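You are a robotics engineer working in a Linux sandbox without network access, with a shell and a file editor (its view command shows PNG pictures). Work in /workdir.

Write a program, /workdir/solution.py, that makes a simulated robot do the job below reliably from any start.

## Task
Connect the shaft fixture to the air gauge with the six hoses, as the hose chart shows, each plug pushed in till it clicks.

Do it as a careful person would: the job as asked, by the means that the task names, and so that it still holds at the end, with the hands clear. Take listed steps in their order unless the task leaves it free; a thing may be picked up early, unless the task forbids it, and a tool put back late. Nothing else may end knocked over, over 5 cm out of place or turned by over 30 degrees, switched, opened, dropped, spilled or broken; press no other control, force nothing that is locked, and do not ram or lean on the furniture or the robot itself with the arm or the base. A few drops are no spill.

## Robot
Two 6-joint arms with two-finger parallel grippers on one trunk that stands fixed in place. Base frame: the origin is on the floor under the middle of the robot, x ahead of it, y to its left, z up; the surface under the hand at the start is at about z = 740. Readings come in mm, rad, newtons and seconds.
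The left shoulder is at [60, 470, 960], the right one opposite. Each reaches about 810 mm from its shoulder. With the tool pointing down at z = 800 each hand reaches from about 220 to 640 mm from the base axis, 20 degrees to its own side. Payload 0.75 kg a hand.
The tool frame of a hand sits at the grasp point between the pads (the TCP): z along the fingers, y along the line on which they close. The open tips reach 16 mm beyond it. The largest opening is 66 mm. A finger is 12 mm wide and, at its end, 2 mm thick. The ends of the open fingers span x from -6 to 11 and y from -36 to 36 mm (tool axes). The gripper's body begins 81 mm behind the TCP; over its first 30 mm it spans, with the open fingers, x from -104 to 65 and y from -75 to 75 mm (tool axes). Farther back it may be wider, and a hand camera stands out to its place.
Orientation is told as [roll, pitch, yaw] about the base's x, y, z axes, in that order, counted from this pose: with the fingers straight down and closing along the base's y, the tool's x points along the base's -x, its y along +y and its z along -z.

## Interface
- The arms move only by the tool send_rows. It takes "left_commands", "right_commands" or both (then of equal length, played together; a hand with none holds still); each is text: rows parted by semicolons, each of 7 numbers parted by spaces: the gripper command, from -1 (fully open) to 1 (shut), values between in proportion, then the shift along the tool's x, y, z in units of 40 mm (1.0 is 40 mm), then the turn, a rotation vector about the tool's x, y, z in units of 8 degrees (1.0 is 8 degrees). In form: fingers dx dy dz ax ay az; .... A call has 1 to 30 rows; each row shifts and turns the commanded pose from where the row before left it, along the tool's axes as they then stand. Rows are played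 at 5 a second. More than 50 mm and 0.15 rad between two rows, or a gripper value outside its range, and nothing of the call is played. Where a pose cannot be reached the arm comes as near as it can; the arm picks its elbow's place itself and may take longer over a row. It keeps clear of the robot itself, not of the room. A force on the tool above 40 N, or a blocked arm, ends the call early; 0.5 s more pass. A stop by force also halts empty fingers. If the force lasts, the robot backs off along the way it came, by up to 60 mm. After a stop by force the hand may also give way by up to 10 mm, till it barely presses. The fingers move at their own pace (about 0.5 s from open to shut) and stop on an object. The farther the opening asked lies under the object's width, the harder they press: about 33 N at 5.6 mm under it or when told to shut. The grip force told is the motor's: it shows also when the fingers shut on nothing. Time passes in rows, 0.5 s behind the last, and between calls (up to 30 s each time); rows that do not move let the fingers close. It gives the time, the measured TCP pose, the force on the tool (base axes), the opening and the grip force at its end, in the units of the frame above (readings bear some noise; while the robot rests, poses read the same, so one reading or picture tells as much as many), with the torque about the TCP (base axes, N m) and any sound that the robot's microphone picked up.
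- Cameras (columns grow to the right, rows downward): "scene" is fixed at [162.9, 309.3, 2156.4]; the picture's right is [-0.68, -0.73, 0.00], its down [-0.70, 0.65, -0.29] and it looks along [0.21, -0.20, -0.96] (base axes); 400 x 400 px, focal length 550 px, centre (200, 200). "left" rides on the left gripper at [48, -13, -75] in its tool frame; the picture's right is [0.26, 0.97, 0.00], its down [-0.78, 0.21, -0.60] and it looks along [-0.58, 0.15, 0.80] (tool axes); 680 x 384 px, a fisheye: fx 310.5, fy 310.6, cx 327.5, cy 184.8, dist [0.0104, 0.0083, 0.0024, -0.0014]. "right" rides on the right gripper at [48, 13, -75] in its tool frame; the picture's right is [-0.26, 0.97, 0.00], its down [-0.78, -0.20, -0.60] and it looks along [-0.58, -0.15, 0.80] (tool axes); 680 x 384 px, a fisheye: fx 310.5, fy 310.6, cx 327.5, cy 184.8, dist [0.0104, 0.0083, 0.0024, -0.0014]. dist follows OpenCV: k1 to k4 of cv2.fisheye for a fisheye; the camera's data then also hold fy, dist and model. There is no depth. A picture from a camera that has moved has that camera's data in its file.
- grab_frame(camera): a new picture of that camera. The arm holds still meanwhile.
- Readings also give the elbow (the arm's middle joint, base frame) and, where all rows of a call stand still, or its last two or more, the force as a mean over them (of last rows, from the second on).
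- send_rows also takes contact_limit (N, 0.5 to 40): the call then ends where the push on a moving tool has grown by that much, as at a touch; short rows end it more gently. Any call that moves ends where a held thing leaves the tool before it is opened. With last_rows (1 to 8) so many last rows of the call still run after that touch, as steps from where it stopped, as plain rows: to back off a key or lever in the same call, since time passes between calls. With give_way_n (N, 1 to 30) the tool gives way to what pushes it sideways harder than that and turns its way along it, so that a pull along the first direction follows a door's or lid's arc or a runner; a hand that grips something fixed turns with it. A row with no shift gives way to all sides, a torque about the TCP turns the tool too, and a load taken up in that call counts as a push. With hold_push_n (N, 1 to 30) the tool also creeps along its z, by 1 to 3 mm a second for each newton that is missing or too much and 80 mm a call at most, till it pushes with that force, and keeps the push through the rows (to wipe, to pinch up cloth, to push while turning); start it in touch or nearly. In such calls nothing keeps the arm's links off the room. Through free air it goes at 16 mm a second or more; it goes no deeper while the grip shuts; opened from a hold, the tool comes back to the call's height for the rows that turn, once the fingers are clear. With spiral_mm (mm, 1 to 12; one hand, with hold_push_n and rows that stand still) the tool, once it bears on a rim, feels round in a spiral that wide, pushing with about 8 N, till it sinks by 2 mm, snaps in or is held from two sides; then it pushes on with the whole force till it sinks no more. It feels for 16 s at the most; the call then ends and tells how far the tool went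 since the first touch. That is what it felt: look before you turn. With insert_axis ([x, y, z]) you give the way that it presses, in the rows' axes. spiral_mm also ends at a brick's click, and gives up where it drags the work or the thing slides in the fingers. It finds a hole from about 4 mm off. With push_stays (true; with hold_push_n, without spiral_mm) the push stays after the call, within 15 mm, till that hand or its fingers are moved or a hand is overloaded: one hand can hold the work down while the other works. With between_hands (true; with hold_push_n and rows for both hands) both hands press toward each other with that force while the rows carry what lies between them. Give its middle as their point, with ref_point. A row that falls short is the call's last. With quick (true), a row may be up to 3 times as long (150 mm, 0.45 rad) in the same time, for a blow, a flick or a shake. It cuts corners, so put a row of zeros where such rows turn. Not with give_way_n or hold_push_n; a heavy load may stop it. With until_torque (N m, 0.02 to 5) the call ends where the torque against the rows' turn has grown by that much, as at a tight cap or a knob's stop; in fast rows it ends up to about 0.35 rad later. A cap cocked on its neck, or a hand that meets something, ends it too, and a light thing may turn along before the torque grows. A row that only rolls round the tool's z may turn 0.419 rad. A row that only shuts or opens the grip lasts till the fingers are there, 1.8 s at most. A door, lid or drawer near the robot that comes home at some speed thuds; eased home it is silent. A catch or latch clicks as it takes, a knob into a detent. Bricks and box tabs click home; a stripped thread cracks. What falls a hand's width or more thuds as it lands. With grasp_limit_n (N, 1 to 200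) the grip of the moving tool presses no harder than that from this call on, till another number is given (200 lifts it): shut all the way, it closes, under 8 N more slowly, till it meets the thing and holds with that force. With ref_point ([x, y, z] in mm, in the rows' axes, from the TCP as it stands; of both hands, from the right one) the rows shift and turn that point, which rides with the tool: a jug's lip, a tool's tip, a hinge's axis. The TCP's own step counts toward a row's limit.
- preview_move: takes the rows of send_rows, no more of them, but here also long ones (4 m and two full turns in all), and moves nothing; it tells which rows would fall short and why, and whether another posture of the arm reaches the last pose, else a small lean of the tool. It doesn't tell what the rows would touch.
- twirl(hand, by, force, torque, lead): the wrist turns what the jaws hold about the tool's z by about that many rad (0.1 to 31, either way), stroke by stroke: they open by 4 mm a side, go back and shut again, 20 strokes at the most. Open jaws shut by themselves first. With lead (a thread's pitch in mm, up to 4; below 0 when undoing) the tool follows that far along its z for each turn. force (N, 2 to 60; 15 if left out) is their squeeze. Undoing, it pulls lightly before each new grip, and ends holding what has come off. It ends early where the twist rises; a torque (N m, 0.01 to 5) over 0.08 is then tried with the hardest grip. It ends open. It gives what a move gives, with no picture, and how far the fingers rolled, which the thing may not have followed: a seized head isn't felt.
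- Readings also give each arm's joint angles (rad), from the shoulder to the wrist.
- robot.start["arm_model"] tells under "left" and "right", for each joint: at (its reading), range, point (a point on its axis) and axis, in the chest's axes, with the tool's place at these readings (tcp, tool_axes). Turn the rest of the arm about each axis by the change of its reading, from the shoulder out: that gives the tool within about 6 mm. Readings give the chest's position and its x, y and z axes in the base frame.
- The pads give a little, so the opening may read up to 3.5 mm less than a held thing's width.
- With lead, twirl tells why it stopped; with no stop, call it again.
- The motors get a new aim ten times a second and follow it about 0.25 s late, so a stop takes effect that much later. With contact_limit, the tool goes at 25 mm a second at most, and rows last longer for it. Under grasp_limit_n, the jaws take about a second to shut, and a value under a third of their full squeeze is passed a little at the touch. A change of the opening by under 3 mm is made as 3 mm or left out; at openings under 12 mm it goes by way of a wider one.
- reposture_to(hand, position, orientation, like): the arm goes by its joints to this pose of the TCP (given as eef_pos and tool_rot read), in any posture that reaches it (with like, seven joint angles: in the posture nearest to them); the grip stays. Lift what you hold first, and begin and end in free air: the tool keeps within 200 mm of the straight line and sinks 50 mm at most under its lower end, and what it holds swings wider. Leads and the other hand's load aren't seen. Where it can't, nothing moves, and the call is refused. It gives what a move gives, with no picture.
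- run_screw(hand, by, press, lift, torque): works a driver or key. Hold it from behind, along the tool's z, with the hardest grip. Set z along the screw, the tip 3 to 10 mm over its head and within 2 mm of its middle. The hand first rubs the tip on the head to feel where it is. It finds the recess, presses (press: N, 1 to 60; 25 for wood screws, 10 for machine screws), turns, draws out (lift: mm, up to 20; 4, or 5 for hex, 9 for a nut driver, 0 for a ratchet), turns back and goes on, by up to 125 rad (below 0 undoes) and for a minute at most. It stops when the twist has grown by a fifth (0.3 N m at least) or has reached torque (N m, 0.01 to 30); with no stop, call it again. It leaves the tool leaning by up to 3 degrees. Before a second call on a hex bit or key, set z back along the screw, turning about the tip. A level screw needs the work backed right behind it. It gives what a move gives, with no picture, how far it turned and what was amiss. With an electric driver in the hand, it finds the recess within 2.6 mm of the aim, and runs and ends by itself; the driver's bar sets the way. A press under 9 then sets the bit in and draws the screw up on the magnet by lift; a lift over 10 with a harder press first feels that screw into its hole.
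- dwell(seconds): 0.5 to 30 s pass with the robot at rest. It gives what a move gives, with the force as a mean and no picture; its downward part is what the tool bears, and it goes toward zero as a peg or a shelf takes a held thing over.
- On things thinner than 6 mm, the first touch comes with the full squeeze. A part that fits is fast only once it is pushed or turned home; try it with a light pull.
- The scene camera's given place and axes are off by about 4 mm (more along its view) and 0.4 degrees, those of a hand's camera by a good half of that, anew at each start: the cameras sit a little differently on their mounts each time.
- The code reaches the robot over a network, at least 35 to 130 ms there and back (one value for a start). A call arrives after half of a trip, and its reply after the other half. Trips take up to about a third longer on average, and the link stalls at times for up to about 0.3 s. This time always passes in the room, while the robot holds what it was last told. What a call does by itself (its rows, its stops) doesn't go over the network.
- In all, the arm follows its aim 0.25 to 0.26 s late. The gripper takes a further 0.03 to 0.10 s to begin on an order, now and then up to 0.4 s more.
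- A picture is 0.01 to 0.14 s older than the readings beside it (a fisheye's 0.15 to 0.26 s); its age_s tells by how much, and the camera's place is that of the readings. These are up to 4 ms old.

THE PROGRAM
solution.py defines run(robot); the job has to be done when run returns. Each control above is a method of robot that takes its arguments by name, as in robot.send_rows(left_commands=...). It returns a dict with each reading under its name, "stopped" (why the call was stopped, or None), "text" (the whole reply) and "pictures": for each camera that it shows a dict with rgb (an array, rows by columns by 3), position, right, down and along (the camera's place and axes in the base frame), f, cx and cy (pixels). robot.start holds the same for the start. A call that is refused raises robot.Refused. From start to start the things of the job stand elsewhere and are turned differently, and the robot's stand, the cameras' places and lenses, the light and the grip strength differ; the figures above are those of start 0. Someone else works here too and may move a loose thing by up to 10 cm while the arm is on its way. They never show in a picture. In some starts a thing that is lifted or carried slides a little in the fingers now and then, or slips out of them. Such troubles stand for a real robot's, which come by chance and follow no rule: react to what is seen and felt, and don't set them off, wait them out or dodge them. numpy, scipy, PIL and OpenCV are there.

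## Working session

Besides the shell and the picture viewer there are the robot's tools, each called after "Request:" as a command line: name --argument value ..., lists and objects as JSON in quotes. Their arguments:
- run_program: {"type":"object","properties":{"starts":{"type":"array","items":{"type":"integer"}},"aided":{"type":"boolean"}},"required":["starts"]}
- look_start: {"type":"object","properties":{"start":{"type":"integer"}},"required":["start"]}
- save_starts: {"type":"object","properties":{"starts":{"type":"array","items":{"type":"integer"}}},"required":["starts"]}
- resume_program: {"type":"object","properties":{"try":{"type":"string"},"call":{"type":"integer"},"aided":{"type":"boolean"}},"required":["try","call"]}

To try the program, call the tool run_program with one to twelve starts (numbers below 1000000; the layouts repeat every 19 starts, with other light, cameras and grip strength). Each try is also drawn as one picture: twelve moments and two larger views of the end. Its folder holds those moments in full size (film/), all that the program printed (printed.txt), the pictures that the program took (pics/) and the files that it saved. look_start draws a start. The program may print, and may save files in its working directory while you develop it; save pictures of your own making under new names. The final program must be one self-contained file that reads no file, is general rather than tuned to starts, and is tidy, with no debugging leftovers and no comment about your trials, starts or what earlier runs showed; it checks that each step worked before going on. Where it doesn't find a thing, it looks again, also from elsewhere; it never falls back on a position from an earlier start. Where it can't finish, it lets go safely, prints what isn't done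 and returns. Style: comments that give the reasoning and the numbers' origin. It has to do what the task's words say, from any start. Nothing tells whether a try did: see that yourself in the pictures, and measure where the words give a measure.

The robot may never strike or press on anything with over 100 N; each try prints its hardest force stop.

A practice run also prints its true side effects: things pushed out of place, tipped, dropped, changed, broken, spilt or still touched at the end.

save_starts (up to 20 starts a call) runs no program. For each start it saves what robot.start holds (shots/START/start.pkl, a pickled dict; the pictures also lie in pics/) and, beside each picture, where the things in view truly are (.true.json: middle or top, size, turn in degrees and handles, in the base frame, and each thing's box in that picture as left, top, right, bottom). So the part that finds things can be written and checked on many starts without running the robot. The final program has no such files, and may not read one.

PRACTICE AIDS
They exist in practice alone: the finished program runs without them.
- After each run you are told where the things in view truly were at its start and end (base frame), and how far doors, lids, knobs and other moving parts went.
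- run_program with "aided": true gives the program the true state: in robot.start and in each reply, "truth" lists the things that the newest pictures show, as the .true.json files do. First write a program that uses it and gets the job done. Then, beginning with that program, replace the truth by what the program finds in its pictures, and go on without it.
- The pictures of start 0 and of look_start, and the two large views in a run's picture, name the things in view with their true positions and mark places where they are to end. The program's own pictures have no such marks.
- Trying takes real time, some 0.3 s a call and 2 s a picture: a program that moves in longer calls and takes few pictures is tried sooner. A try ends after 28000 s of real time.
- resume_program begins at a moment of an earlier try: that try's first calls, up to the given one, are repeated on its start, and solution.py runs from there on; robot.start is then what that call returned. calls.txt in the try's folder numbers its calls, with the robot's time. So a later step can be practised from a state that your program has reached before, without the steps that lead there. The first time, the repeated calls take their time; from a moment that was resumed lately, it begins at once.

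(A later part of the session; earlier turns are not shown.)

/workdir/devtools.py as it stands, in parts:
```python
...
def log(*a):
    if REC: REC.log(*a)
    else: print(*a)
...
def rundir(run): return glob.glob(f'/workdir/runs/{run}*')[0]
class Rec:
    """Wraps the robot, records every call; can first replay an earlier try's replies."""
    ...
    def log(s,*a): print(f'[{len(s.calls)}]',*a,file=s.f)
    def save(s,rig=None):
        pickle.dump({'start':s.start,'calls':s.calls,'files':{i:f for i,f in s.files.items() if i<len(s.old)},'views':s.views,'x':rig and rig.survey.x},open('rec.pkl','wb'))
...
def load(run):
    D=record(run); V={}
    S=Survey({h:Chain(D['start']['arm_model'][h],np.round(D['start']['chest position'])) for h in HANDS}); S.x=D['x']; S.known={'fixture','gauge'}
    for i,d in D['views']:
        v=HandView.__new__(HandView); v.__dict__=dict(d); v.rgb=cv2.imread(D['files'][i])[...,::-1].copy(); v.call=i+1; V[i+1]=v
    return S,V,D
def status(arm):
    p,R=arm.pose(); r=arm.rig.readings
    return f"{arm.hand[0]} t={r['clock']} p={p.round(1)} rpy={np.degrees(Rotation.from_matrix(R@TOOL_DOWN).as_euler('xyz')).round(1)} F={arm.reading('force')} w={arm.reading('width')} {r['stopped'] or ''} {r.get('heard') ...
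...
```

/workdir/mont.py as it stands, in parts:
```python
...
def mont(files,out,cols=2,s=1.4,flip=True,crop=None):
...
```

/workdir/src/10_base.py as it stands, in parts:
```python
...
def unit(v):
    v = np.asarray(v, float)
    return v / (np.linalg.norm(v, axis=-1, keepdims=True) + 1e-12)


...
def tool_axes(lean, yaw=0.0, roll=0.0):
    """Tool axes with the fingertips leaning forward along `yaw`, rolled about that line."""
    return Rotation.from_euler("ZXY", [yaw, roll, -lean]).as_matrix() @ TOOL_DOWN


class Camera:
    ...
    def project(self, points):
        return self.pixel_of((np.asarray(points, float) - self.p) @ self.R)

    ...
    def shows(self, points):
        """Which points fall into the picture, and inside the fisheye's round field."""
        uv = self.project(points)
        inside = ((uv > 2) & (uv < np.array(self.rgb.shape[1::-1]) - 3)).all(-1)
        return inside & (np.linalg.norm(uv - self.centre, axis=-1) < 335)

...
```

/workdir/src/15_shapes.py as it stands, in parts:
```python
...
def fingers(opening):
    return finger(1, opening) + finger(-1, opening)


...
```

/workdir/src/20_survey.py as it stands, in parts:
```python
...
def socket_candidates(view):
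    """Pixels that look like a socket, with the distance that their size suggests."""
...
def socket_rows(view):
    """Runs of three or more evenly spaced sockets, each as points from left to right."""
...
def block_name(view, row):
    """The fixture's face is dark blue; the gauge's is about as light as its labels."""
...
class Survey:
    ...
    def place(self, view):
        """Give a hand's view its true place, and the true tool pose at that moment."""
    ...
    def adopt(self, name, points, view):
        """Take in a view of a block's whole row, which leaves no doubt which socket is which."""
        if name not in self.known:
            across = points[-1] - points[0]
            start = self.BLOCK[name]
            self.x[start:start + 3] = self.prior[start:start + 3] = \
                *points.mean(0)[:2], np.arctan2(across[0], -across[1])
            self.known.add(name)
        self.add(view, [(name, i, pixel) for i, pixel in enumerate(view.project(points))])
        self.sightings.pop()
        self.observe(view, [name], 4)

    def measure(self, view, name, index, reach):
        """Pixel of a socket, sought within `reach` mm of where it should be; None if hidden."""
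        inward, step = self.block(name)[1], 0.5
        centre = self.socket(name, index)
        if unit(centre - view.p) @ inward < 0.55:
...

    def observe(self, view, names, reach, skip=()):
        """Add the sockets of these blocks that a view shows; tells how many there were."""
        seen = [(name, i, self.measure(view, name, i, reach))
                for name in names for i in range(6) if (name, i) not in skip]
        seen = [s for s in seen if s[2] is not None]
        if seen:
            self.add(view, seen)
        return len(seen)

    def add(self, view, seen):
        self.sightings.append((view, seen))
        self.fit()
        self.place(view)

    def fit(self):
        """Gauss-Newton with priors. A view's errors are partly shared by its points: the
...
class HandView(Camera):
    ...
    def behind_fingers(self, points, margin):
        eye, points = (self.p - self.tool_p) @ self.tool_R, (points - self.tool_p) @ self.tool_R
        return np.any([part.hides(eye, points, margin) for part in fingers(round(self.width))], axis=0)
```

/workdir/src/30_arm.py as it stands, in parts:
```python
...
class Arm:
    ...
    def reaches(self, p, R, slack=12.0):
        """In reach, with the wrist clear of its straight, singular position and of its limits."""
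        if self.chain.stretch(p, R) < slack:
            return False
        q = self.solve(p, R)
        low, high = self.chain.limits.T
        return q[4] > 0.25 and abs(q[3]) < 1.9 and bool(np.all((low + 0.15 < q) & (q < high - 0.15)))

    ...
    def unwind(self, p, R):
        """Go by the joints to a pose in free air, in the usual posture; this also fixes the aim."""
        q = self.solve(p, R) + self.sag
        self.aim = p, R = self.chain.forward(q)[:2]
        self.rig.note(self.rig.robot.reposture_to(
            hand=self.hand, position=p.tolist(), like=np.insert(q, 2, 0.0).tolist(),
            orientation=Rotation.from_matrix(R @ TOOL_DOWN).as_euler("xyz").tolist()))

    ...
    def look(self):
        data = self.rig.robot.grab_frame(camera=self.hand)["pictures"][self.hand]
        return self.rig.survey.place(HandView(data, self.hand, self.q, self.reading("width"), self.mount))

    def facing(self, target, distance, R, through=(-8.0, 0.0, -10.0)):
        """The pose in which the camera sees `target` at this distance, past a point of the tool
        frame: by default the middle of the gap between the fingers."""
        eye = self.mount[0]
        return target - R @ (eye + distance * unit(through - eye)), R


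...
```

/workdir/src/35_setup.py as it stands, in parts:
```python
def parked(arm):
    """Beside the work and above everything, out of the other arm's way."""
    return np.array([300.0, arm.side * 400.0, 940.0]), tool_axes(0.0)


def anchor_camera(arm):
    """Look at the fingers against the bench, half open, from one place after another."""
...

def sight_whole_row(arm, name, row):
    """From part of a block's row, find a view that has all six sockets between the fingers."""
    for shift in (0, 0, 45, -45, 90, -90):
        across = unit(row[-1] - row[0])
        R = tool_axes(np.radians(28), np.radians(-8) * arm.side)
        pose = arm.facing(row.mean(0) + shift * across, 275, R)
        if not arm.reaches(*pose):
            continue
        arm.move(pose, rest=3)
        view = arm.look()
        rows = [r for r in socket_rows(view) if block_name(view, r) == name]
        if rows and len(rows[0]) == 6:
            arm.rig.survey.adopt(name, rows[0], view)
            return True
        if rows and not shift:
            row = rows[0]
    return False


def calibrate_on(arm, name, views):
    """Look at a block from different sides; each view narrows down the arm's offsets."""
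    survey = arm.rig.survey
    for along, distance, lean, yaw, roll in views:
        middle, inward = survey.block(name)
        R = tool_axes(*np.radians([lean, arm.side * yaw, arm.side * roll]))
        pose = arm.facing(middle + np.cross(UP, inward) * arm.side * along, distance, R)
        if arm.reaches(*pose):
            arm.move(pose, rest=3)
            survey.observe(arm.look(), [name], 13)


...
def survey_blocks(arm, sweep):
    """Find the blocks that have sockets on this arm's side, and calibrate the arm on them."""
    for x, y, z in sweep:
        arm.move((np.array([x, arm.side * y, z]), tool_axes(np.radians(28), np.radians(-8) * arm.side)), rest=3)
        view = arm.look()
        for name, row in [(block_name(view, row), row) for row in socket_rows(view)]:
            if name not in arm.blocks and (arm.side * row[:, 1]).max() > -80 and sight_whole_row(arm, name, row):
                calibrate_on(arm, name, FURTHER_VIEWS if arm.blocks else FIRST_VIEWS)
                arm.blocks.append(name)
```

```bash
cd /workdir && cat dev.py devtools.py solution.py mont.py; ls runs; ls runs/011_start20; cat runs/011_start20/out.txt
```

```text
import glob, pickle, json, sys, time, os
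for _f in sorted(glob.glob('/workdir/src/*.py')): exec(compile(open(_f).read(),_f,'exec'))
exec(open('/workdir/devtools.py').read())
import glob, pickle, json, sys, time, os, traceback
np.set_printoptions(precision=2,suppress=True,linewidth=200)
REC=None
def log(*a):
    if REC: REC.log(*a)
    else: print(*a)
def _strip(r):
    r=dict(r)
    if r.get('pictures'): r['pictures']={c:{k:v for k,v in d.items() if k!='rgb'} for c,d in r['pictures'].items()}
    return r
def _png(rgb): return cv2.imencode('.png',np.asarray(rgb)[...,:3],[cv2.IMWRITE_PNG_COMPRESSION,1])[1]
def rundir(run): return glob.glob(f'/workdir/runs/{run}*')[0]
class Rec:
    """Wraps the robot, records every call; can first replay an earlier try's replies."""
    def __init__(s,robot,replay=None,upto=10**9,out='out.txt'):
        global REC; REC=s
        s.r=robot; s.calls=[]; s.f=open(out,'w',buffering=1); s.views=[]; s.old=[]; s.files={}
        s.Refused=robot.Refused if robot else RuntimeError
        if replay:
            D=record(replay); s.old=D['calls'][:upto]; s.start=D['start']; s.files=D['files']
        else: s.start=robot.start
    def __getattr__(s,n):
        def f(**k):
            i=len(s.calls)
            if i<len(s.old):
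                n0,k0,r=s.old[i]
                if n0!=n: raise SystemExit(f'replay differs at {i+1}: {n0} {n}')
                if k0!=k and not getattr(s,'warned',0) is True: s.warned=True; s.log('REPLAY ARGS DIFFER')
                s.calls.append((n0,k0,r)); r=_strip(r)
                if n=='grab_frame': r['pictures'][k['camera']]['rgb']=cv2.imread(s.files[i])[...,::-1].copy()
                return r
            if s.r is None: raise SystemExit('end of replay')
            r=getattr(s.r,n)(**k); s.calls.append((n,k,_strip(r))); return r
        return f
    def log(s,*a): print(f'[{len(s.calls)}]',*a,file=s.f)
    def save(s,rig=None):
        pickle.dump({'start':s.start,'calls':s.calls,'files':{i:f for i,f in s.files.items() if i<len(s.old)},'views':s.views,'x':rig and rig.survey.x},open('rec.pkl','wb'))
def record(run):
    d=rundir(run); D=pickle.load(open(d+'/rec.pkl','rb'))
    new=[i for i,c in enumerate(D['calls']) if c[0]=='grab_frame' and i not in D['files']]
    F=sorted(glob.glob(d+'/pics/*.png'),key=lambda f:int(os.path.basename(f).split('_')[0])); F=F[len(F)-len(new):]
    D['files'].update(zip(new,F)); return D
_look=Arm.look
def look(arm,*a):
    v=_look(arm,*a)
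    if REC: REC.views.append((len(REC.calls)-1,{k:x for k,x in v.__dict__.items() if k!='rgb'}))
    return v
Arm.look=look
def load(run):
    D=record(run); V={}
    S=Survey({h:Chain(D['start']['arm_model'][h],np.round(D['start']['chest position'])) for h in HANDS}); S.x=D['x']; S.known={'fixture','gauge'}
    for i,d in D['views']:
        v=HandView.__new__(HandView); v.__dict__=dict(d); v.rgb=cv2.imread(D['files'][i])[...,::-1].copy(); v.call=i+1; V[i+1]=v
    return S,V,D
def status(arm):
    p,R=arm.pose(); r=arm.rig.readings
    return f"{arm.hand[0]} t={r['clock']} p={p.round(1)} rpy={np.degrees(Rotation.from_matrix(R@TOOL_DOWN).as_euler('xyz')).round(1)} F={arm.reading('force')} w={arm.reading('width')} {r['stopped'] or ''} {r.get('heard') or ''}"
def draw(view,sets,box=None,s=4,gamma=0.7):
    """sets: list of (pieces in world, colour)."""
    a=(255*(view.rgb/255.)**gamma).astype(np.uint8)[...,::-1]
    if box is None:
        c=view.project(sets[0][0].reshape(-1,3)); c=(c.max(0)+c.min(0))/2; box=(int(c[0]-55),int(c[1]-70),110,140)
    M=np.array([[s,0,-box[0]*s],[0,s,-box[1]*s]],float); a=cv2.warpAffine(a,M,(int(box[2]*s),int(box[3]*s)),flags=cv2.INTER_CUBIC)
    for P,col in sets:
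        if col is None: continue
        for u in (view.project(P)-box[:2])*s: cv2.line(a,tuple((u[0]*16).astype(int).tolist()),tuple((u[1]*16).astype(int).tolist()),col,1,cv2.LINE_AA,4)
    return np.ascontiguousarray(a[::-1,::-1])
import sys; sys.path.insert(0,'/workdir')
from dev import *
D=np.radians
_move=Arm.move
def move(arm,*poses,**k):
    _move(arm,*poses,**k); log('  move',status(arm),'err',(arm.pose()[0]-poses[-1][0]).round(1),(arm.sag*1000).round(0),(arm.band[:3]*1000).round(0))
Arm.move=move
def run(robot):
    robot=Rec(robot); rig=Rig(robot); S=rig.survey
    try:
        for arm in rig.arms.values():
            arm.unwind(*parked(arm)); log(status(arm),arm.aim[0],rig.readings['text'][-300:].replace('\n',' | '))
        for arm in rig.arms.values():
            anchor_camera(arm); log('anchor',S.x[S.ARM[arm.hand]:][6:9])
            survey_blocks(arm,((330,200,860),(330,40,860))); log('blocks',arm.hand,arm.blocks,S.x[S.ARM[arm.hand]:][:12]*np.r_[[57.3]*6,1,1,1,[57.3]*3],S.x[24:]*[1,1,57.3,1,1,57.3,1])
            for x,y,z,lean in ((330,20,900,0),(330,200,900,0),(330,380,900,0),(400,290,880,12),(400,100,880,15)):
                arm.move((np.array([x,arm.side*y,z*1.]),tool_axes(D(lean))),rest=2); arm.look()
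            arm.move(parked(arm))
    finally: robot.save(rig)
import sys, cv2, numpy as np
def mont(files,out,cols=2,s=1.4,flip=True,crop=None):
    ims=[]
    for f in files:
        a=cv2.imread(f) if isinstance(f,str) else f
        if flip and a.shape[1]==680: a=a[::-1,::-1]
        if crop: a=a[crop[1]:crop[3],crop[0]:crop[2]]
        a=cv2.resize(a,None,fx=s,fy=s,interpolation=cv2.INTER_CUBIC)
        if isinstance(f,str): cv2.putText(a,f.split('/')[-1][:-4],(3,14),0,0.5,(0,255,0),1)
        ims.append(a)
    H=max(a.shape[0] for a in ims); W=max(a.shape[1] for a in ims)
    ims=[cv2.copyMakeBorder(a,0,H-a.shape[0],0,W-a.shape[1],0) for a in ims]
    while len(ims)%cols: ims.append(np.zeros_like(ims[0]))
    cv2.imwrite(out,np.vstack([np.hstack(ims[i:i+cols]) for i in range(0,len(ims),cols)]))
if __name__=='__main__':
    mont(sys.argv[4:],sys.argv[1],int(sys.argv[2]),float(sys.argv[3]))
002_start0
003_start0
003_start11
004_start0
005_start0
006_start0
007_start0
008_start0
009_start0
010_start3
011_start19
011_start20
calls.txt
film
film.png
out.txt
pics
printed.txt
rec.pkl
solution.py
[1] l t=1.8 p=[301.1 398.5 942.5] rpy=[ 0.  -0.4 -0.1] F=[4.6, -2.0, 1.2] w=66.0   [302.51 399.62 946.46] 7, -1.8, -1.3] | right_wrist_torque: [0.03, -0.11, -0.02] | right_width: 66.0 | right_gripper_force: 0.0 | right_joint angles: [0.869, 0.087, 0.0, 1.349, 0.0, 1.73, 0.866] | right_elbow: [115.1, -405.0, 1254.0] | chest position: [-0.1, -0.0, 960.0] | chest axes: [[1.0, 0.0, 0.0], [0.0, 1.0, 0.0], [0.0, 0.0, 1.0]]
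[2] r t=3.6 p=[ 301.5 -398.7  942.7] rpy=[ 0.1 -0.2  0.2] F=[3.5, 1.5, 0.1] w=66.0   [ 302.55 -399.6   946.46] , 1.5, 0.1] | right_wrist_torque: [-0.02, 0.06, -0.09] | right_width: 66.0 | right_gripper_force: 0.2 | right_joint angles: [0.286, -0.271, 0.0, 2.262, 0.002, 1.147, 0.281] | right_elbow: [38.1, -476.1, 1264.9] | chest position: [-0.1, -0.0, 960.0] | chest axes: [[1.0, 0.0, 0.0], [0.0, 1.0, 0.0], [0.0, 0.0, 1.0]]
[3]   move l t=5.2 p=[299.9 401.1 881.5] rpy=[ 0.   4.5 -0.1] F=[-0.2, -2.4, 2.8] w=40.0   err [-0.1  1.1  1.5] [  2. -10. -10.  -2.   0.   0.] [ 3. 10.  6.]
[4] anchor [-3.4  -2.41  2.89]
[5]   move l t=7.9 p=[330.6 198.5 859. ] rpy=[  0.3 -27.9  -8.2] F=[-2.3, 5.5, 0.8] w=66.0   err [ 0.6 -1.5 -1. ] [ -0. -18.  -3.  -2.  -0.   1.] [ 3. 10.  6.]
[7]   move l t=10.2 p=[329.8  44.8 858.4] rpy=[  0.4 -27.8  -8.1] F=[-1.6, 6.7, 1.1] w=66.0   err [-0.2  4.8 -1.6] [  3. -12. -14.  -2.   0.   0.] [ 3. 10.  6.]
[9]   move l t=11.9 p=[362.6  28.3 844. ] rpy=[  0.1 -27.7  -8.3] F=[-2.6, 6.5, 1.4] w=66.0   err [-2.5  0.4 -2.4] [  2. -12. -18.  -2.   0.   1.] [ 4. 10.  6.]
[11]   move l t=13.7 p=[414.6  51.5 829.1] rpy=[ -6.5 -24.1 -10.9] F=[1.3, -1.6, 1.8] w=66.0   err [ 2.   1.2 -0.7] [  3. -14. -18.  -2.   1.   0.] [ 4. 10.  6.]
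[13]   move l t=15.8 p=[442.9  34.3 827.1] rpy=[  8.3 -14.9  -7.1] F=[-6.6, 8.9, 1.0] w=66.0   err [-0.7 -1.  -0.8] [  3. -17. -16.  -2.   1.   0.] [ 4. 10.  6.]
[15]   move l t=18.3 p=[436.1  91.  831.8] rpy=[  0.1 -20.  -38.4] F=[5.9, -5.8, -2.5] w=66.0   err [-0.9 -2.7  0.1] [ -2. -20.  -9.  -1.   0.   0.] [ 4. 11.  6.]
[17]   move l t=21.7 p=[465.5  32.6 803.4] rpy=[-16.7 -26.9  29.9] F=[-4.2, 6.6, 2.1] w=66.0   err [ 0.6  1.4 -0.9] [  1. -20. -11.  -2.   0.   0.] [ 4. 11.  6.]
[19]   move l t=24.0 p=[493.2  71.4 789.9] rpy=[ -0.1 -24.9   0.3] F=[-6.4, 6.0, 2.9] w=66.0   err [-0.2 -0.7 -0.2] [  0. -23.  -6.  -2.  -0.  -0.] [ 4. 11.  6.]
[21]   move l t=25.9 p=[491.9  19.2 790.1] rpy=[-15.3 -26.    2. ] F=[-5.3, 6.9, 2.3] w=66.0   err [-0.6  2.3  0.1] [  1. -19. -11.  -2.  -1.  -0.] [ 4. 11.  6.]
[22] blocks left ['fixture'] [ 0.   -0.07  0.16  2.55 -2.66 -0.04 -3.5  -2.52  2.84 -0.03  0.07  0.03] [536.36  18.58  -0.56   0.     0.     0.   784.98]
[23]   move l t=28.2 p=[330.1  19.  898.2] rpy=[ 0.1  0.  -0.2] F=[-0.4, 0.3, -4.2] w=66.0   err [ 0.1 -1.  -1.8] [ -0. -25.  -6.  -2.  -1.   0.] [ 4. 11.  6.]
[25]   move l t=30.4 p=[328.4 198.3 900.2] rpy=[-0.4 -0.5 -0.1] F=[3.6, -6.2, -0.5] w=66.0   err [-1.6 -1.7  0.2] [ -6. -19. -14.  -2.  -0.  -0.] [ 4. 11.  6.]
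[27]   move l t=32.7 p=[332.6 381.2 905.6] rpy=[-0.2 -1.1  0.3] F=[4.0, -2.4, -0.4] w=66.0   err [2.6 1.2 5.6] [ -2.  -8. -11.  -1.  -0.  -1.] [ 4. 11.  6.]
[29]   move l t=34.5 p=[399.6 293.1 877.9] rpy=[  0.1 -11.7   0. ] F=[-4.4, 2.4, -0.4] w=66.0   err [-0.4  3.1 -2.1] [  4.  -9. -15.  -2.   0.  -0.] [ 5. 11.  7.]
[31]   move l t=36.8 p=[399.1  96.4 875.5] rpy=[  0.4 -14.6  -0.4] F=[-4.9, 7.4, 1.2] w=66.0   err [-0.9 -3.6 -4.5] [ -1. -20.  -5.  -2.  -0.   0.] [ 5. 11.  6.]
[33]   move l t=39.6 p=[300.  401.3 943.3] rpy=[-0.1 -0.7 -0.1] F=[3.9, -2.8, 0.0] w=66.0   err [0.  1.3 3.3] [ 2. -9. -5. -2. -0.  0.] [ 5. 10.  6.]
[34]   move r t=41.2 p=[ 299.4 -400.1  882. ] rpy=[0.1 4.6 0.1] F=[-0.2, 0.6, 3.2] w=40.0   err [-0.6 -0.1  2. ] [ -0.  -9. -10.  -2.  -0.   0.] [ 4. 10.  7.]
[35] anchor [0.42 0.96 0.08]
[36]   move r t=43.9 p=[ 332.2 -200.4  860.9] rpy=[ -0.2 -28.    8.1] F=[-1.4, -3.2, 1.6] w=66.0   err [ 2.2 -0.4  0.9] [  5. -10.  -5.  -2.  -0.   1.] [ 4. 10.  6.]
[38]   move r t=45.4 p=[ 350.3 -202.3  841.8] rpy=[ -0.5 -27.7   8.6] F=[-2.6, -4.3, 1.6] w=66.0   err [-1.4  0.2 -0.4] [  3. -11.  -4.  -3.  -1.   1.] [ 5. 10.  6.]
[40]   move r t=46.9 p=[ 349.9 -202.8  841.9] rpy=[ -0.5 -27.7   8.6] F=[2.4, 5.6, -3.4] w=66.0   err [-0.2 -0.2  0.1] [  3. -11.  -2.  -3.  -1.   2.] [ 5. 11.  8.]
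[42]   move r t=48.7 p=[ 349.2 -247.3  839.9] rpy=[ -0.1 -27.7   8.2] F=[2.4, 5.1, -2.2] w=66.0   err [-2.6 -0.2 -0.2] [  1. -10.  -3.  -4.  -2.   2.] [ 6. 10.  7.]
[44]   move r t=50.6 p=[ 347.2 -158.6  839.4] rpy=[ -0.3 -27.7   8.3] F=[-2.1, -5.9, 2.3] w=66.0   err [-2.7 -1.4 -3.7] [ -1. -12.  -9.  -3.  -1.   2.] [ 5. 10.  8.]
[46]   move r t=52.7 p=[ 350.8 -291.7  839.5] rpy=[  0.3 -28.1   7.6] F=[3.1, 3.3, -3.1] w=66.0   err [-2.   0.4  0.9] [ -5.  -7. -14.  -3.  -1.   1.] [6. 9. 8.]
[48]   move r t=55.2 p=[ 351.3 -111.9  842.9] rpy=[ -0.1 -28.1   7.7] F=[-3.3, -6.1, 0.8] w=66.0   err [ 2.4  0.3 -1.7] [ -3. -15.  -8.  -3.  -1.   1.] [6. 9. 7.]
[50]   move r t=57.1 p=[328.5 -39.5 857.9] rpy=[ -0.1 -27.8   7.8] F=[-2.9, -7.2, 1.2] w=66.0   err [-1.5  0.5 -2.1] [ -5. -19.  -5.  -3.  -2.   0.] [6. 9. 7.]
[52]   move r t=58.8 p=[354.8   1.2 841.5] rpy=[ -0.1 -28.    7.9] F=[-3.9, -7.9, 0.0] w=66.0   err [ 3.  -1.3 -1.3] [ -1. -21.  -4.  -3.  -2.   0.] [5. 9. 7.]
[54]   move r t=60.4 p=[354.1  18.4 842.2] rpy=[  0.3 -28.    7.7] F=[-2.6, -8.9, 0.8] w=66.0   err [ 0.6 -0.4  0.2] [ -0. -20.  -6.  -3.  -1.   0.] [5. 9. 7.]
[56]   move r t=62.1 p=[422.   -7.1 831.9] rpy=[  6.8 -24.   10.6] F=[-3.6, -4.9, 1.7] w=66.0   err [ 4.8 -3.6  0.4] [  8. -19.  -9.  -3.  -1.  -0.] [5. 9. 7.]
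[58]   move r t=64.4 p=[436.4 -53.4 827.9] rpy=[  0.1 -19.3  38.2] F=[6.5, 8.5, -2.0] w=66.0   err [-3.   0.6 -5.4] [  4. -28.  -7.  -3.  -1.   0.] [5. 9. 7.]
[60]   move r t=67.9 p=[464.7   8.8 810.3] rpy=[ 17.3 -27.  -29.7] F=[-4.8, -9.9, 1.2] w=66.0   err [-1.4  2.3  4.9] [  1. -19.  -8.  -3.  -1.   1.] [5. 9. 7.]
[62]   move r t=70.2 p=[495.9 -34.8 790.3] rpy=[  0.  -24.9  -0.4] F=[-6.5, -6.9, 2.8] w=66.0   err [ 0.9 -1.8 -0.3] [  3. -18. -11.  -4.  -1.   0.] [5. 9. 7.]
[64]   move r t=72.1 p=[492.9  21.7 790. ] rpy=[ 15.4 -26.   -2.1] F=[-7.0, -8.8, 2.8] w=66.0   err [-2.1 -0.4 -0.5] [  1. -16. -17.  -3.  -1.  -0.] [5. 9. 7.]
[65] blocks right ['fixture'] [-0.88 -0.17 -0.04  0.34  1.56 -1.18  0.28  0.52  0.05 -0.26  0.05 -0.02] [537.92  20.75  -0.56   0.     0.     0.   784.99]
[66]   move r t=74.4 p=[329.4 -19.7 894. ] rpy=[-0.7  0.3  0.2] F=[2.8, 3.7, -2.7] w=66.0   err [-0.6  0.3 -6. ] [ -1. -26. -10.  -3.  -2.  -0.] [ 5. 10.  8.]
[68]   move r t=76.6 p=[ 331.3 -201.   904.8] rpy=[ 0.4 -0.6 -0. ] F=[4.4, 4.4, -1.8] w=66.0   err [ 1.3 -1.   4.8] [  2. -15. -12.  -3.  -2.  -0.] [ 5. 10.  8.]
[70]   move r t=78.9 p=[ 331.4 -379.2  901.6] rpy=[ 0.1 -0.5  0.2] F=[5.8, 3.3, -1.0] w=66.0   err [1.4 0.8 1.6] [  1. -12. -10.  -3.  -1.   0.] [ 5. 10.  8.]
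[72]   move r t=80.7 p=[ 400.2 -290.   879.1] rpy=[ -0.1 -12.    0.1] F=[-2.2, -3.0, 1.0] w=66.0   err [ 0.2 -0.  -0.9] [  1. -14. -10.  -2.  -1.   0.] [5. 9. 8.]
[74]   move r t=83.0 p=[ 399.  -100.9  878.5] rpy=[ -0.2 -14.7   0.3] F=[-4.1, -7.2, 0.0] w=66.0   err [-1.  -0.9 -1.5] [  1. -14. -13.  -3.  -1.   1.] [5. 9. 8.]
[76]   move r t=85.8 p=[ 303.2 -399.1  943.1] rpy=[-0.  -0.6  0.2] F=[5.2, 3.1, -0.3] w=66.0   err [3.2 0.9 3.1] [ -1. -13.  -3.  -2.  -1.   1.] [5. 9. 8.]
```

```bash
cd /workdir && cat > t17.py <<'E'
from dev import *
from mont import mont
S,V,D=load('011_start20')
ims=[]
for c in (37,39,41,43,45,47):
    v=V[c]; rows=socket_rows(v); cand=socket_candidates(v)
    print(c,len(cand),[(block_name(v,r),len(r),r.mean(0)) for r in rows])
    a=v.rgb[...,::-1].copy()
    for u in v.project(cand): cv2.circle(a,tuple(u.astype(int).tolist()),3,(0,0,255),-1)
    ims.append(a)
mont(ims,'v/a.png',2,1.3)
E
python t17.py
```

```text
37 5 [('gauge', 5, array([ 529.85, -204.69,  786.11]))]
39 5 [('gauge', 5, array([ 528.25, -204.78,  785.65]))]
41 5 [('gauge', 5, array([ 529.01, -204.32,  785.49]))]
43 5 [('gauge', 5, array([ 528.07, -238.6 ,  786.57]))]
45 5 [('gauge', 3, array([ 528.4 , -171.77,  785.42]))]
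47 4 [('gauge', 3, array([ 534.26, -237.46,  785.37]))]
```

View /workdir/v/a.png

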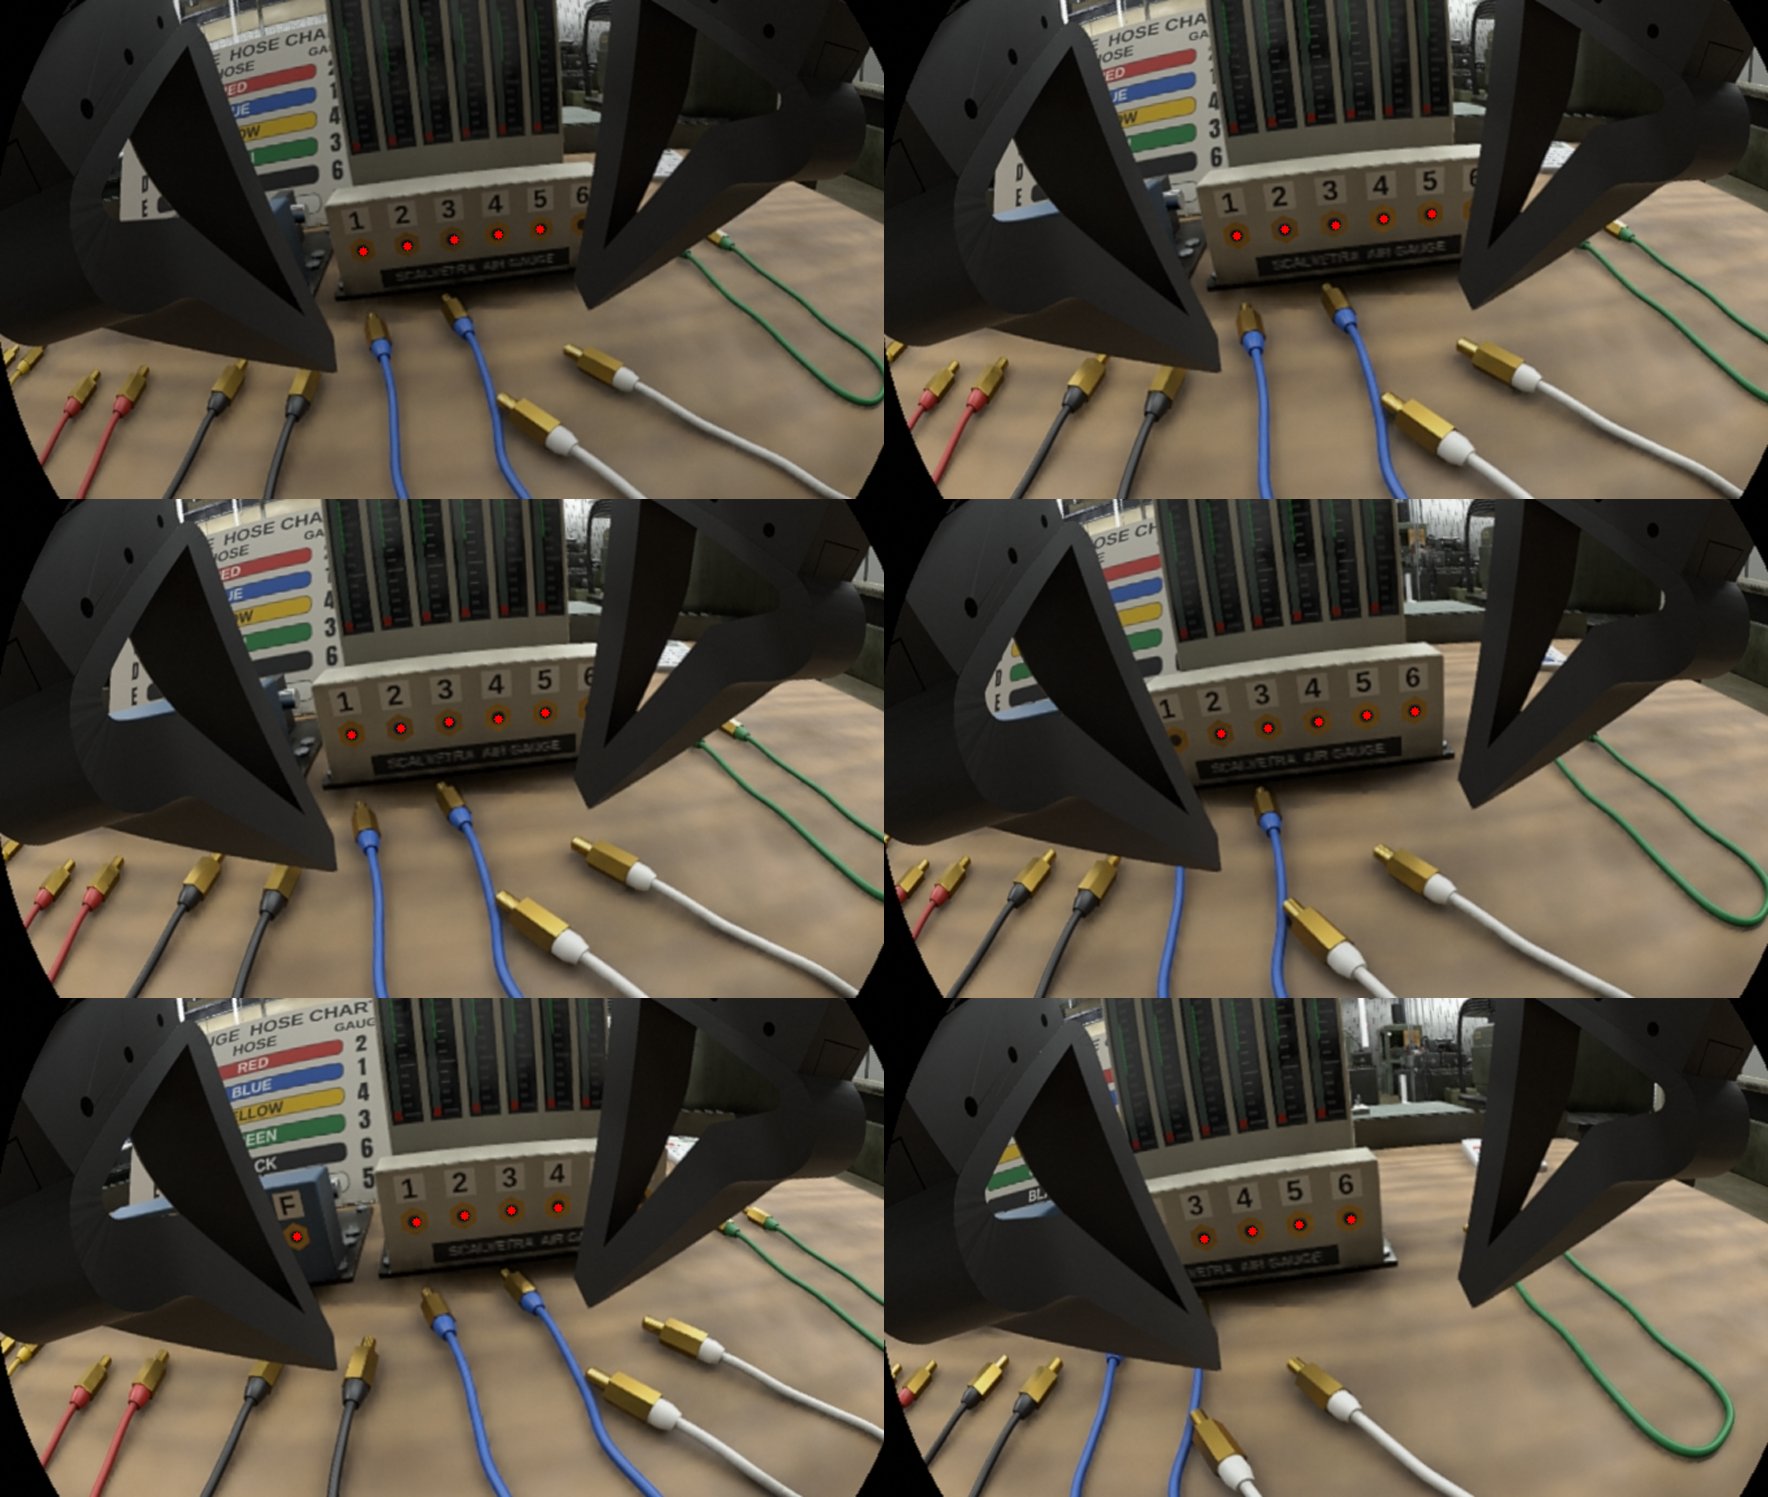

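```bash
cd /workdir && python - <<'E'
import json,glob
for k in (0,1,5,9):
    f=sorted(glob.glob(f'shots/{k}/pics/*scene*.true.json'))[0]
    T=json.load(open(f))
    T=T if isinstance(T,list) else T.get('things',T)
    for t in T:
        if 'hose' in t['name'] and 'chart' not in t['name']: continue
        if 'plug' in t['name']: continue
        print(k,{a:b for a,b in t.items() if a not in('box',)})
E
```

```text
(no output)
```

```bash
cd /workdir && ls shots/0 shots/0/pics; head -c 1500 shots/0/pics/*scene*.true.json; grep -o '"name": "[^"]*"' shots/*/pics/*.true.json | cut -d'"' -f4 | sort | uniq -c
```

```text
shots/0:
pics
start.pkl

shots/0/pics:
000_left.json
000_left.png
000_left.true.json
000_right.json
000_right.png
000_right.true.json
000_scene.json
000_scene.png
000_scene.true.json
{"time_s": 0.0, "things": [{"name": "red air hose", "centre": [270.0, 98.0, 743.0], "corners": [[367.0, 47.0, 747.0], [379.0, 102.0, 747.0], [196.0, 143.0, 742.0], [185.0, 98.0, 742.0]], "top_z": 747.0, "box": [226, 247, 258, 312]}, {"name": "red hose plug", "centre": [402.0, 96.0, 747.0], "size": [14.0, 16.0, 50.0], "yaw": 176.0, "tilt": 90, "foot_top_z": [740.0, 754.0]}, {"name": "red hose plug", "centre": [389.0, 42.0, 747.0], "size": [14.0, 16.0, 50.0], "yaw": 162.0, "tilt": 90, "foot_top_z": [740.0, 754.0]}, {"name": "blue air hose", "centre": [292.0, -97.0, 747.0], "corners": [[371.0, -166.0, 747.0], [404.0, -118.0, 748.0], [228.0, -35.0, 746.0], [210.0, -79.0, 749.0]], "top_z": 749.0, "box": [256, 184, 301, 256]}, {"name": "blue hose plug", "centre": [425.0, -127.0, 747.0], "size": [14.0, 16.0, 50.0], "yaw": -23.0, "tilt": 88, "foot_top_z": [740.0, 755.0], "box": [249, 170, 258, 188]}, {"name": "blue hose plug", "centre": [393.0, -174.0, 747.0], "size": [14.0, 16.0,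 50.0], "yaw": 98.0, "tilt": 90, "foot_top_z": [740.0, 754.0], "box": [269, 168, 279, 185]}, {"name": "yellow air hose", "centre": [427.0, 235.0, 743.0], "corners": [[343.0, 206.0, 742.0], [536.0, 222.0, 747.0], [528.0, 277.0, 747.0], [335.0, 240.0, 742.0]], "top_z": 747.0, "box": [116, 235, 185, 297]}, {"name": "yellow hose plug", "centre": [551.0, 281.0, 747.0], "size": [14.0, 16.0, 50.0], "yaw": -171.0, "tilt": 90, "foot_top_z": [740.0, 754.0], "box": [101, 239, 117, 253]}, {"name": "yellow hose plug", "c     57 black air hose
    114 black hose plug
     57 blue air hose
    114 blue hose plug
     57 green air hose
    114 green hose plug
     57 red air hose
    114 red hose plug
     57 white air hose
     57 yellow air hose
    114 yellow hose plug
```

```bash
cd /workdir && python - <<'E'
import re
s=open('src/35_setup.py').read()
a=s.index('def sight_whole_row'); b=s.index('def calibrate_on')
s=s[:a]+'''def row_middle(view, row):
    """A guess at the middle of all six sockets: the row goes on where a finger hides its end."""
    step = unit(row[-1] - row[0]) * PITCH
    beyond = np.array([row[0] - step, row[-1] + step])
    hidden = view.behind_fingers(beyond, 5.0) | ~view.shows(beyond)
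    return row.mean(0) + (int(hidden[1]) - int(hidden[0])) * step * (6 - len(row)) / 2


def sight_whole_row(arm, name, middle):
    """Find a view that has all six sockets of a block between the fingers."""
    R = tool_axes(np.radians(28), np.radians(-8) * arm.side)
    for shift in (0, 0, 0, 20, -20, 50, -50):
        pose = arm.facing(middle + [0, shift, 0], 300, R, through=(-15.0, 0.0, -20.0))
        if not arm.reaches(*pose):
            continue
        arm.move(pose, rest=3)
        view = arm.look()
        rows = [r for r in socket_rows(view) if block_name(view, r) == name]
        if rows and len(rows[0]) == 6 and arm.rig.survey.adopt(name, rows[0], view):
            return True
        if rows and not shift:
            middle = row_middle(view, rows[0])
    return False


'''+s[b:]
s=s.replace('''            if name not in arm.blocks and (arm.side * row[:, 1]).max() > -80 and sight_whole_row(arm, name, row):
''','''            if name in arm.blocks or (arm.side * row[:, 1]).max() < -80:
                continue
            if sight_whole_row(arm, name, row_middle(view, row)):
''')
open('src/35_setup.py','w').write(s)
s=open('src/20_survey.py').read()
s=s.replace('''        """Take in a view of a block's whole row, which leaves no doubt which socket is which."""
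        if name not in self.known:''','''        """Take in a view of a block's whole row, which leaves no doubt which socket is which;
        tells whether a closer measurement bore it out."""
        if name not in self.known:''')
s=s.replace('''            self.known.add(name)
        self.add(view, [(name, i, pixel) for i, pixel in enumerate(view.project(points))])
        self.sightings.pop()
        self.observe(view, [name], 4)
''','''        self.add(view, [(name, i, pixel) for i, pixel in enumerate(view.project(points))])
        self.sightings.pop()
        if self.observe(view, [name], 4, least=4):
            self.known.add(name)
            return True
        self.fit()
        return False
''')
s=s.replace('''    def observe(self, view, names, reach, skip=()):''','''    def observe(self, view, names, reach, skip=(), least=1):''')
s=s.replace('''        if seen:
            self.add(view, seen)
        return len(seen)''','''        if len(seen) < least:
            return 0
        self.add(view, seen)
        return len(seen)''')
open('src/20_survey.py','w').write(s)
E
cat > solution.py <<'E'
import sys; sys.path.insert(0,'/workdir')
from dev import *
D=np.radians
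_move=Arm.move
def move(arm,*poses,**k):
    _move(arm,*poses,**k); log('  move',status(arm),'err',(arm.pose()[0]-poses[-1][0]).round(1),(arm.sag*1000).round(0),(arm.band[:3]*1000).round(0))
Arm.move=move
def run(robot):
    robot=Rec(robot); rig=Rig(robot); S=rig.survey
    try:
        for arm in rig.arms.values():
            arm.unwind(*parked(arm))
        for arm in rig.arms.values():
            anchor_camera(arm); log('anchor',S.x[S.ARM[arm.hand]:][6:9])
            survey_blocks(arm,((330,200,860),(330,40,860))); log('blocks',arm.hand,arm.blocks,S.x[S.ARM[arm.hand]:][:12]*np.r_[[57.3]*6,1,1,1,[57.3]*3],S.x[24:]*[1,1,57.3,1,1,57.3,1])
            for x,y,z,lean,yaw in ((370,0,930,30,-5),(350,40,1000,15,0),(350,300,1000,10,0),(380,330,890,5,0),(370,170,880,8,0),(350,40,880,8,0)):
                pose=np.array([x,arm.side*y,z*1.]),tool_axes(D(lean),D(yaw*arm.side))
                if arm.reaches(*pose): arm.move(pose,rest=2); arm.look(); log('OVER',x,y,z)
                else: log('unreachable',x,y,z)
            arm.move(parked(arm))
    except Exception: log(traceback.format_exc())
    finally: robot.save(rig)
E
```

```text
(no output)
```

Request:
run_program --starts '[20,21,22,23]'

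```text
start 20: the program ran to its end; ended at 88 s after 76 calls; force stops 0; side effects: none; picture: runs/012_start20/film.png
truly, at the start (base frame, mm): red air hose middle [302.0, 50.0, 743.0]; red hose plug middle [428.0, 87.0, 747.0], turned -167.0 degrees; red hose plug middle [433.0, 31.0, 747.0], turned 180.0 degrees; blue air hose middle [356.0, -197.0, 743.0]; blue hose plug middle [478.0, -152.0, 747.0], turned -165.0 degrees; blue hose plug middle [491.0, -207.0, 747.0], turned 176.0 degrees; yellow air hose middle [343.0, 236.0, 743.0]; yellow hose plug middle [469.0, 276.0, 747.0], turned -174.0 degrees; yellow hose plug middle [475.0, 220.0, 747.0], turned -175.0 degrees; green air hose middle [425.0, -449.0, 743.0]; green hose plug middle [554.0, -417.0, 747.0], turned -170.0 degrees; black air hose middle [306.0, -70.0, 743.0]; black hose plug middle [438.0, -55.0, 747.0], turned -177.0 degrees; black hose plug middle [432.0, -110.0, 747.0], turned 168.0 degrees; white air hose middle [295.0, -332.0, 743.0]; white hose plug middle [387.0, -236.0, 747.0], turned -131.0 degrees
truly, at the end (base frame, mm): red air hose middle [302.0, 50.0, 743.0]; red hose plug middle [428.0, 87.0, 747.0], turned -167.0 degrees; red hose plug middle [433.0, 31.0, 747.0], turned 180.0 degrees; blue air hose middle [356.0, -197.0, 743.0]; blue hose plug middle [478.0, -152.0, 747.0], turned -165.0 degrees; blue hose plug middle [491.0, -207.0, 747.0], turned 176.0 degrees; yellow air hose middle [343.0, 236.0, 743.0]; yellow hose plug middle [469.0, 276.0, 747.0], turned -174.0 degrees; yellow hose plug middle [475.0, 220.0, 747.0], turned -175.0 degrees; green air hose middle [425.0, -449.0, 743.0]; green hose plug middle [554.0, -417.0,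 747.0], turned -170.0 degrees; green hose plug middle [556.0, -473.0, 747.0], turned 175.0 degrees; black air hose middle [306.0, -70.0, 743.0]; black hose plug middle [438.0, -55.0, 747.0], turned -177.0 degrees; black hose plug middle [432.0, -110.0, 747.0], turned 168.0 degrees; white air hose middle [295.0, -332.0, 743.0]

start 21: the program ran to its end; ended at 86 s after 72 calls; force stops 0; side effects: none; picture: runs/012_start21/film.png
truly, at the start (base frame, mm): red air hose middle [325.0, 101.0, 745.0]; red hose plug middle [459.0, 111.0, 747.0], turned 111.0 degrees; red hose plug middle [447.0, 53.0, 747.0], turned 54.0 degrees; blue air hose middle [348.0, -110.0, 743.0]; blue hose plug middle [480.0, -115.0, 747.0], turned 175.0 degrees; blue hose plug middle [466.0, -169.0, 747.0], turned 162.0 degrees; yellow air hose middle [358.0, 245.0, 743.0]; yellow hose plug middle [486.0, 279.0, 747.0], turned -176.0 degrees; yellow hose plug middle [489.0, 223.0, 747.0], turned -177.0 degrees; green air hose middle [450.0, -510.0, 743.0]; green hose plug middle [554.0, -428.0, 747.0], turned -145.0 degrees; green hose plug middle [578.0, -478.0, 747.0], turned -160.0 degrees; black air hose middle [357.0, 23.0, 743.0]; black hose plug middle [484.0, -13.0, 747.0], turned 143.0 degrees; black hose plug middle [459.0, -63.0, 747.0], turned 140.0 degrees; white air hose middle [297.0, -227.0, 743.0]
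truly, at the end (base frame, mm): red air hose middle [325.0, 101.0, 745.0]; red hose plug middle [459.0, 111.0, 747.0], turned 111.0 degrees; red hose plug middle [447.0, 53.0, 747.0], turned 54.0 degrees; blue air hose middle [348.0, -110.0, 743.0]; blue hose plug middle [480.0, -115.0, 747.0], turned 175.0 degrees; blue hose plug middle [466.0, -169.0, 747.0], turned 162.0 degrees; yellow air hose middle [358.0, 245.0, 743.0]; yellow hose plug middle [486.0, 279.0, 747.0], turned -176.0 degrees; yellow hose plug middle [489.0, 223.0, 747.0], turned -177.0 degrees; green air hose middle [450.0, -510.0, 743.0]; green hose plug middle [554.0, -428.0, 747.0], turned -145.0 degrees; green hose plug middle [578.0, -478.0, 747.0], turned -160.0 degrees; black air hose middle [357.0, 23.0, 743.0]; black hose plug middle [484.0, -13.0, 747.0], turned 143.0 degrees; black hose plug middle [459.0, -63.0, 747.0], turned 140.0 degrees; white air hose middle [297.0, -227.0, 743.0]

start 22: the program ran to its end; ended at 87 s after 72 calls; force stops 0; side effects: none; picture: runs/012_start22/film.png
truly, at the start (base frame, mm): red air hose middle [309.0, 53.0, 743.0]; red hose plug middle [436.0, 86.0, 747.0], turned -169.0 degrees; red hose plug middle [439.0, 30.0, 747.0], turned 178.0 degrees; blue air hose middle [317.0, -95.0, 746.0]; blue hose plug middle [435.0, -146.0, 747.0], turned -98.0 degrees; blue hose plug middle [411.0, -194.0, 747.0], turned -139.0 degrees; yellow air hose middle [320.0, 311.0, 743.0]; yellow hose plug middle [443.0, 264.0, 747.0], turned 148.0 degrees; yellow hose plug middle [413.0, 217.0, 747.0], turned 146.0 degrees; green air hose middle [352.0, -399.0, 743.0]; green hose plug middle [481.0, -370.0, 747.0], turned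 -171.0 degrees; green hose plug middle [481.0, -426.0, 747.0], turned 174.0 degrees; black air hose middle [329.0, -53.0, 744.0]; black hose plug middle [453.0, -7.0, 747.0], turned 110.0 degrees; black hose plug middle [461.0, -62.0, 747.0], turned 102.0 degrees; white air hose middle [288.0, -267.0, 743.0]
truly, at the end (base frame, mm): red air hose middle [309.0, 53.0, 743.0]; red hose plug middle [436.0, 86.0, 747.0], turned -169.0 degrees; red hose plug middle [439.0, 30.0, 747.0], turned 178.0 degrees; blue air hose middle [317.0, -95.0, 746.0]; blue hose plug middle [435.0, -146.0, 747.0], turned -98.0 degrees; blue hose plug middle [411.0, -194.0, 747.0], turned -139.0 degrees; yellow air hose middle [320.0, 311.0, 743.0]; yellow hose plug middle [443.0, 264.0, 747.0], turned 148.0 degrees; yellow hose plug middle [413.0, 217.0, 747.0], turned 146.0 degrees; green air hose middle [352.0, -399.0, 743.0]; green hose plug middle [481.0, -370.0, 747.0], turned -171.0 degrees; green hose plug middle [481.0, -426.0, 747.0], turned 174.0 degrees; black air hose middle [329.0, -53.0, 744.0]; black hose plug middle [453.0, -7.0, 747.0], turned 110.0 degrees; black hose plug middle [461.0, -62.0, 747.0], turned 102.0 degrees; white air hose middle [288.0, -267.0, 743.0]

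start 23: the program ran to its end; ended at 87 s after 72 calls; force stops 0; side effects: none; picture: runs/012_start23/film.png
truly, at the start (base frame, mm): red air hose middle [362.0, 144.0, 745.0]; red hose plug middle [482.0, 94.0, 747.0], turned -111.0 degrees; red hose plug middle [453.0, 46.0, 747.0], turned -152.0 degrees; blue air hose middle [280.0, -197.0, 744.0]; blue hose plug middle [390.0, -125.0, 747.0], turned -120.0 degrees; blue hose plug middle [411.0, -175.0, 747.0], turned 19.0 degrees; yellow air hose middle [310.0, 248.0, 745.0]; yellow hose plug middle [445.0, 235.0, 747.0], turned 89.0 degrees; yellow hose plug middle [422.0, 187.0, 747.0], turned 112.0 degrees; green air hose middle [403.0, -530.0, 743.0]; green hose plug middle [496.0, -436.0, 747.0], turned -138.0 degrees; green hose plug middle [526.0, -483.0, 747.0], turned -153.0 degrees; black air hose middle [335.0, -68.0, 743.0]; black hose plug middle [460.0, -65.0, 747.0], turned -173.0 degrees; black hose plug middle [459.0, -121.0, 747.0], turned 110.0 degrees; white air hose middle [315.0, -238.0, 744.0]
truly, at the end (base frame, mm): red air hose middle [362.0, 144.0, 745.0]; red hose plug middle [482.0, 94.0, 747.0], turned -111.0 degrees; red hose plug middle [453.0, 46.0, 747.0], turned -152.0 degrees; blue air hose middle [280.0, -197.0, 744.0]; blue hose plug middle [390.0, -125.0, 747.0], turned -120.0 degrees; blue hose plug middle [411.0, -175.0, 747.0], turned 19.0 degrees; yellow air hose middle [310.0, 248.0, 745.0]; yellow hose plug middle [445.0, 235.0, 747.0], turned 89.0 degrees; yellow hose plug middle [422.0, 187.0, 747.0], turned 112.0 degrees; green air hose middle [403.0, -530.0, 743.0]; green hose plug middle [496.0, -436.0, 747.0], turned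 -138.0 degrees; green hose plug middle [526.0, -483.0, 747.0], turned -153.0 degrees; black air hose middle [335.0, -68.0, 743.0]; black hose plug middle [460.0, -65.0, 747.0], turned -173.0 degrees; black hose plug middle [459.0, -121.0, 747.0], turned 110.0 degrees; white air hose middle [315.0, -238.0, 744.0]
```

```bash
cd /workdir; grep -h "blocks\|unreach\|Error\|Setback" runs/012*/out.txt; cat > t18.py <<'E'
from dev import *
from mont import mont
import re
def over(run):
    S,V,D=load(run)
    calls=[int(m) for m in re.findall(r'\[(\d+)\] OVER',open(rundir(run)+'/out.txt').read())]
    for v in V.values(): S.place(v)
    return S,[V[c] for c in calls],D
if __name__=='__main__':
    S,O,D=over(sys.argv[1])
    mont([v.rgb[...,::-1].copy() for v in O],'v/a.png',3,0.95)
E
python t18.py 012_start22
```

```text
[26] blocks left ['fixture'] [-0.   -0.09  0.22  2.58 -2.74 -0.17 -3.51 -2.44  2.88 -0.02  0.04  0.03] [536.18  18.38  -0.65   0.     0.     0.   784.99]
[63] blocks right ['gauge', 'fixture'] [-0.91 -0.12 -0.06  0.29  1.73 -1.12  0.57  0.44  0.1  -0.41 -0.01 -0.01] [ 537.31   19.99   -0.65  532.73 -235.87   -0.75  785.26]
[22] blocks left ['fixture'] [ 0.    0.08  0.17 -3.32  1.96 -0.23 -2.32 -0.31 -0.19  0.04 -0.13  0.01] [534.69  38.56   0.98   0.     0.     0.   785.  ]
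[59] blocks right ['gauge', 'fixture'] [-1.23 -0.04  0.46  2.38  4.59 -1.66  0.41 -0.81 -0.98 -0.02 -0.25 -0.  ] [ 520.91   23.99   -0.82  518.73 -232.46   -0.71  784.88]
[22] blocks left ['fixture'] [ 0.   -0.18  0.16  2.78 -1.55  0.59  4.36 -1.36 -5.75 -0.19 -0.08 -0.02] [532.39  18.01  -0.91   0.     0.     0.   784.98]
[59] blocks right ['gauge', 'fixture'] [-1.   -0.14  0.25  1.46  0.63 -0.94  0.24 -2.66  2.04 -0.27 -0.29 -0.  ] [ 536.85   23.15   -0.47  533.78 -232.65   -0.62  785.09]
[22] blocks left ['fixture'] [ 0.   -0.21  0.52  1.41 -0.31  3.71  0.37 -1.4  -5.12 -0.24 -0.18 -0.05] [529.85  22.66  -0.26   0.     0.     0.   784.97]
[59] blocks right ['gauge', 'fixture'] [ 0.18 -0.01 -0.21  0.29 -0.71 -1.24  2.17  2.63 -3.43 -0.14 -0.11 -0.04] [ 536.43   29.78    0.54  537.28 -226.09    0.45  785.11]
```

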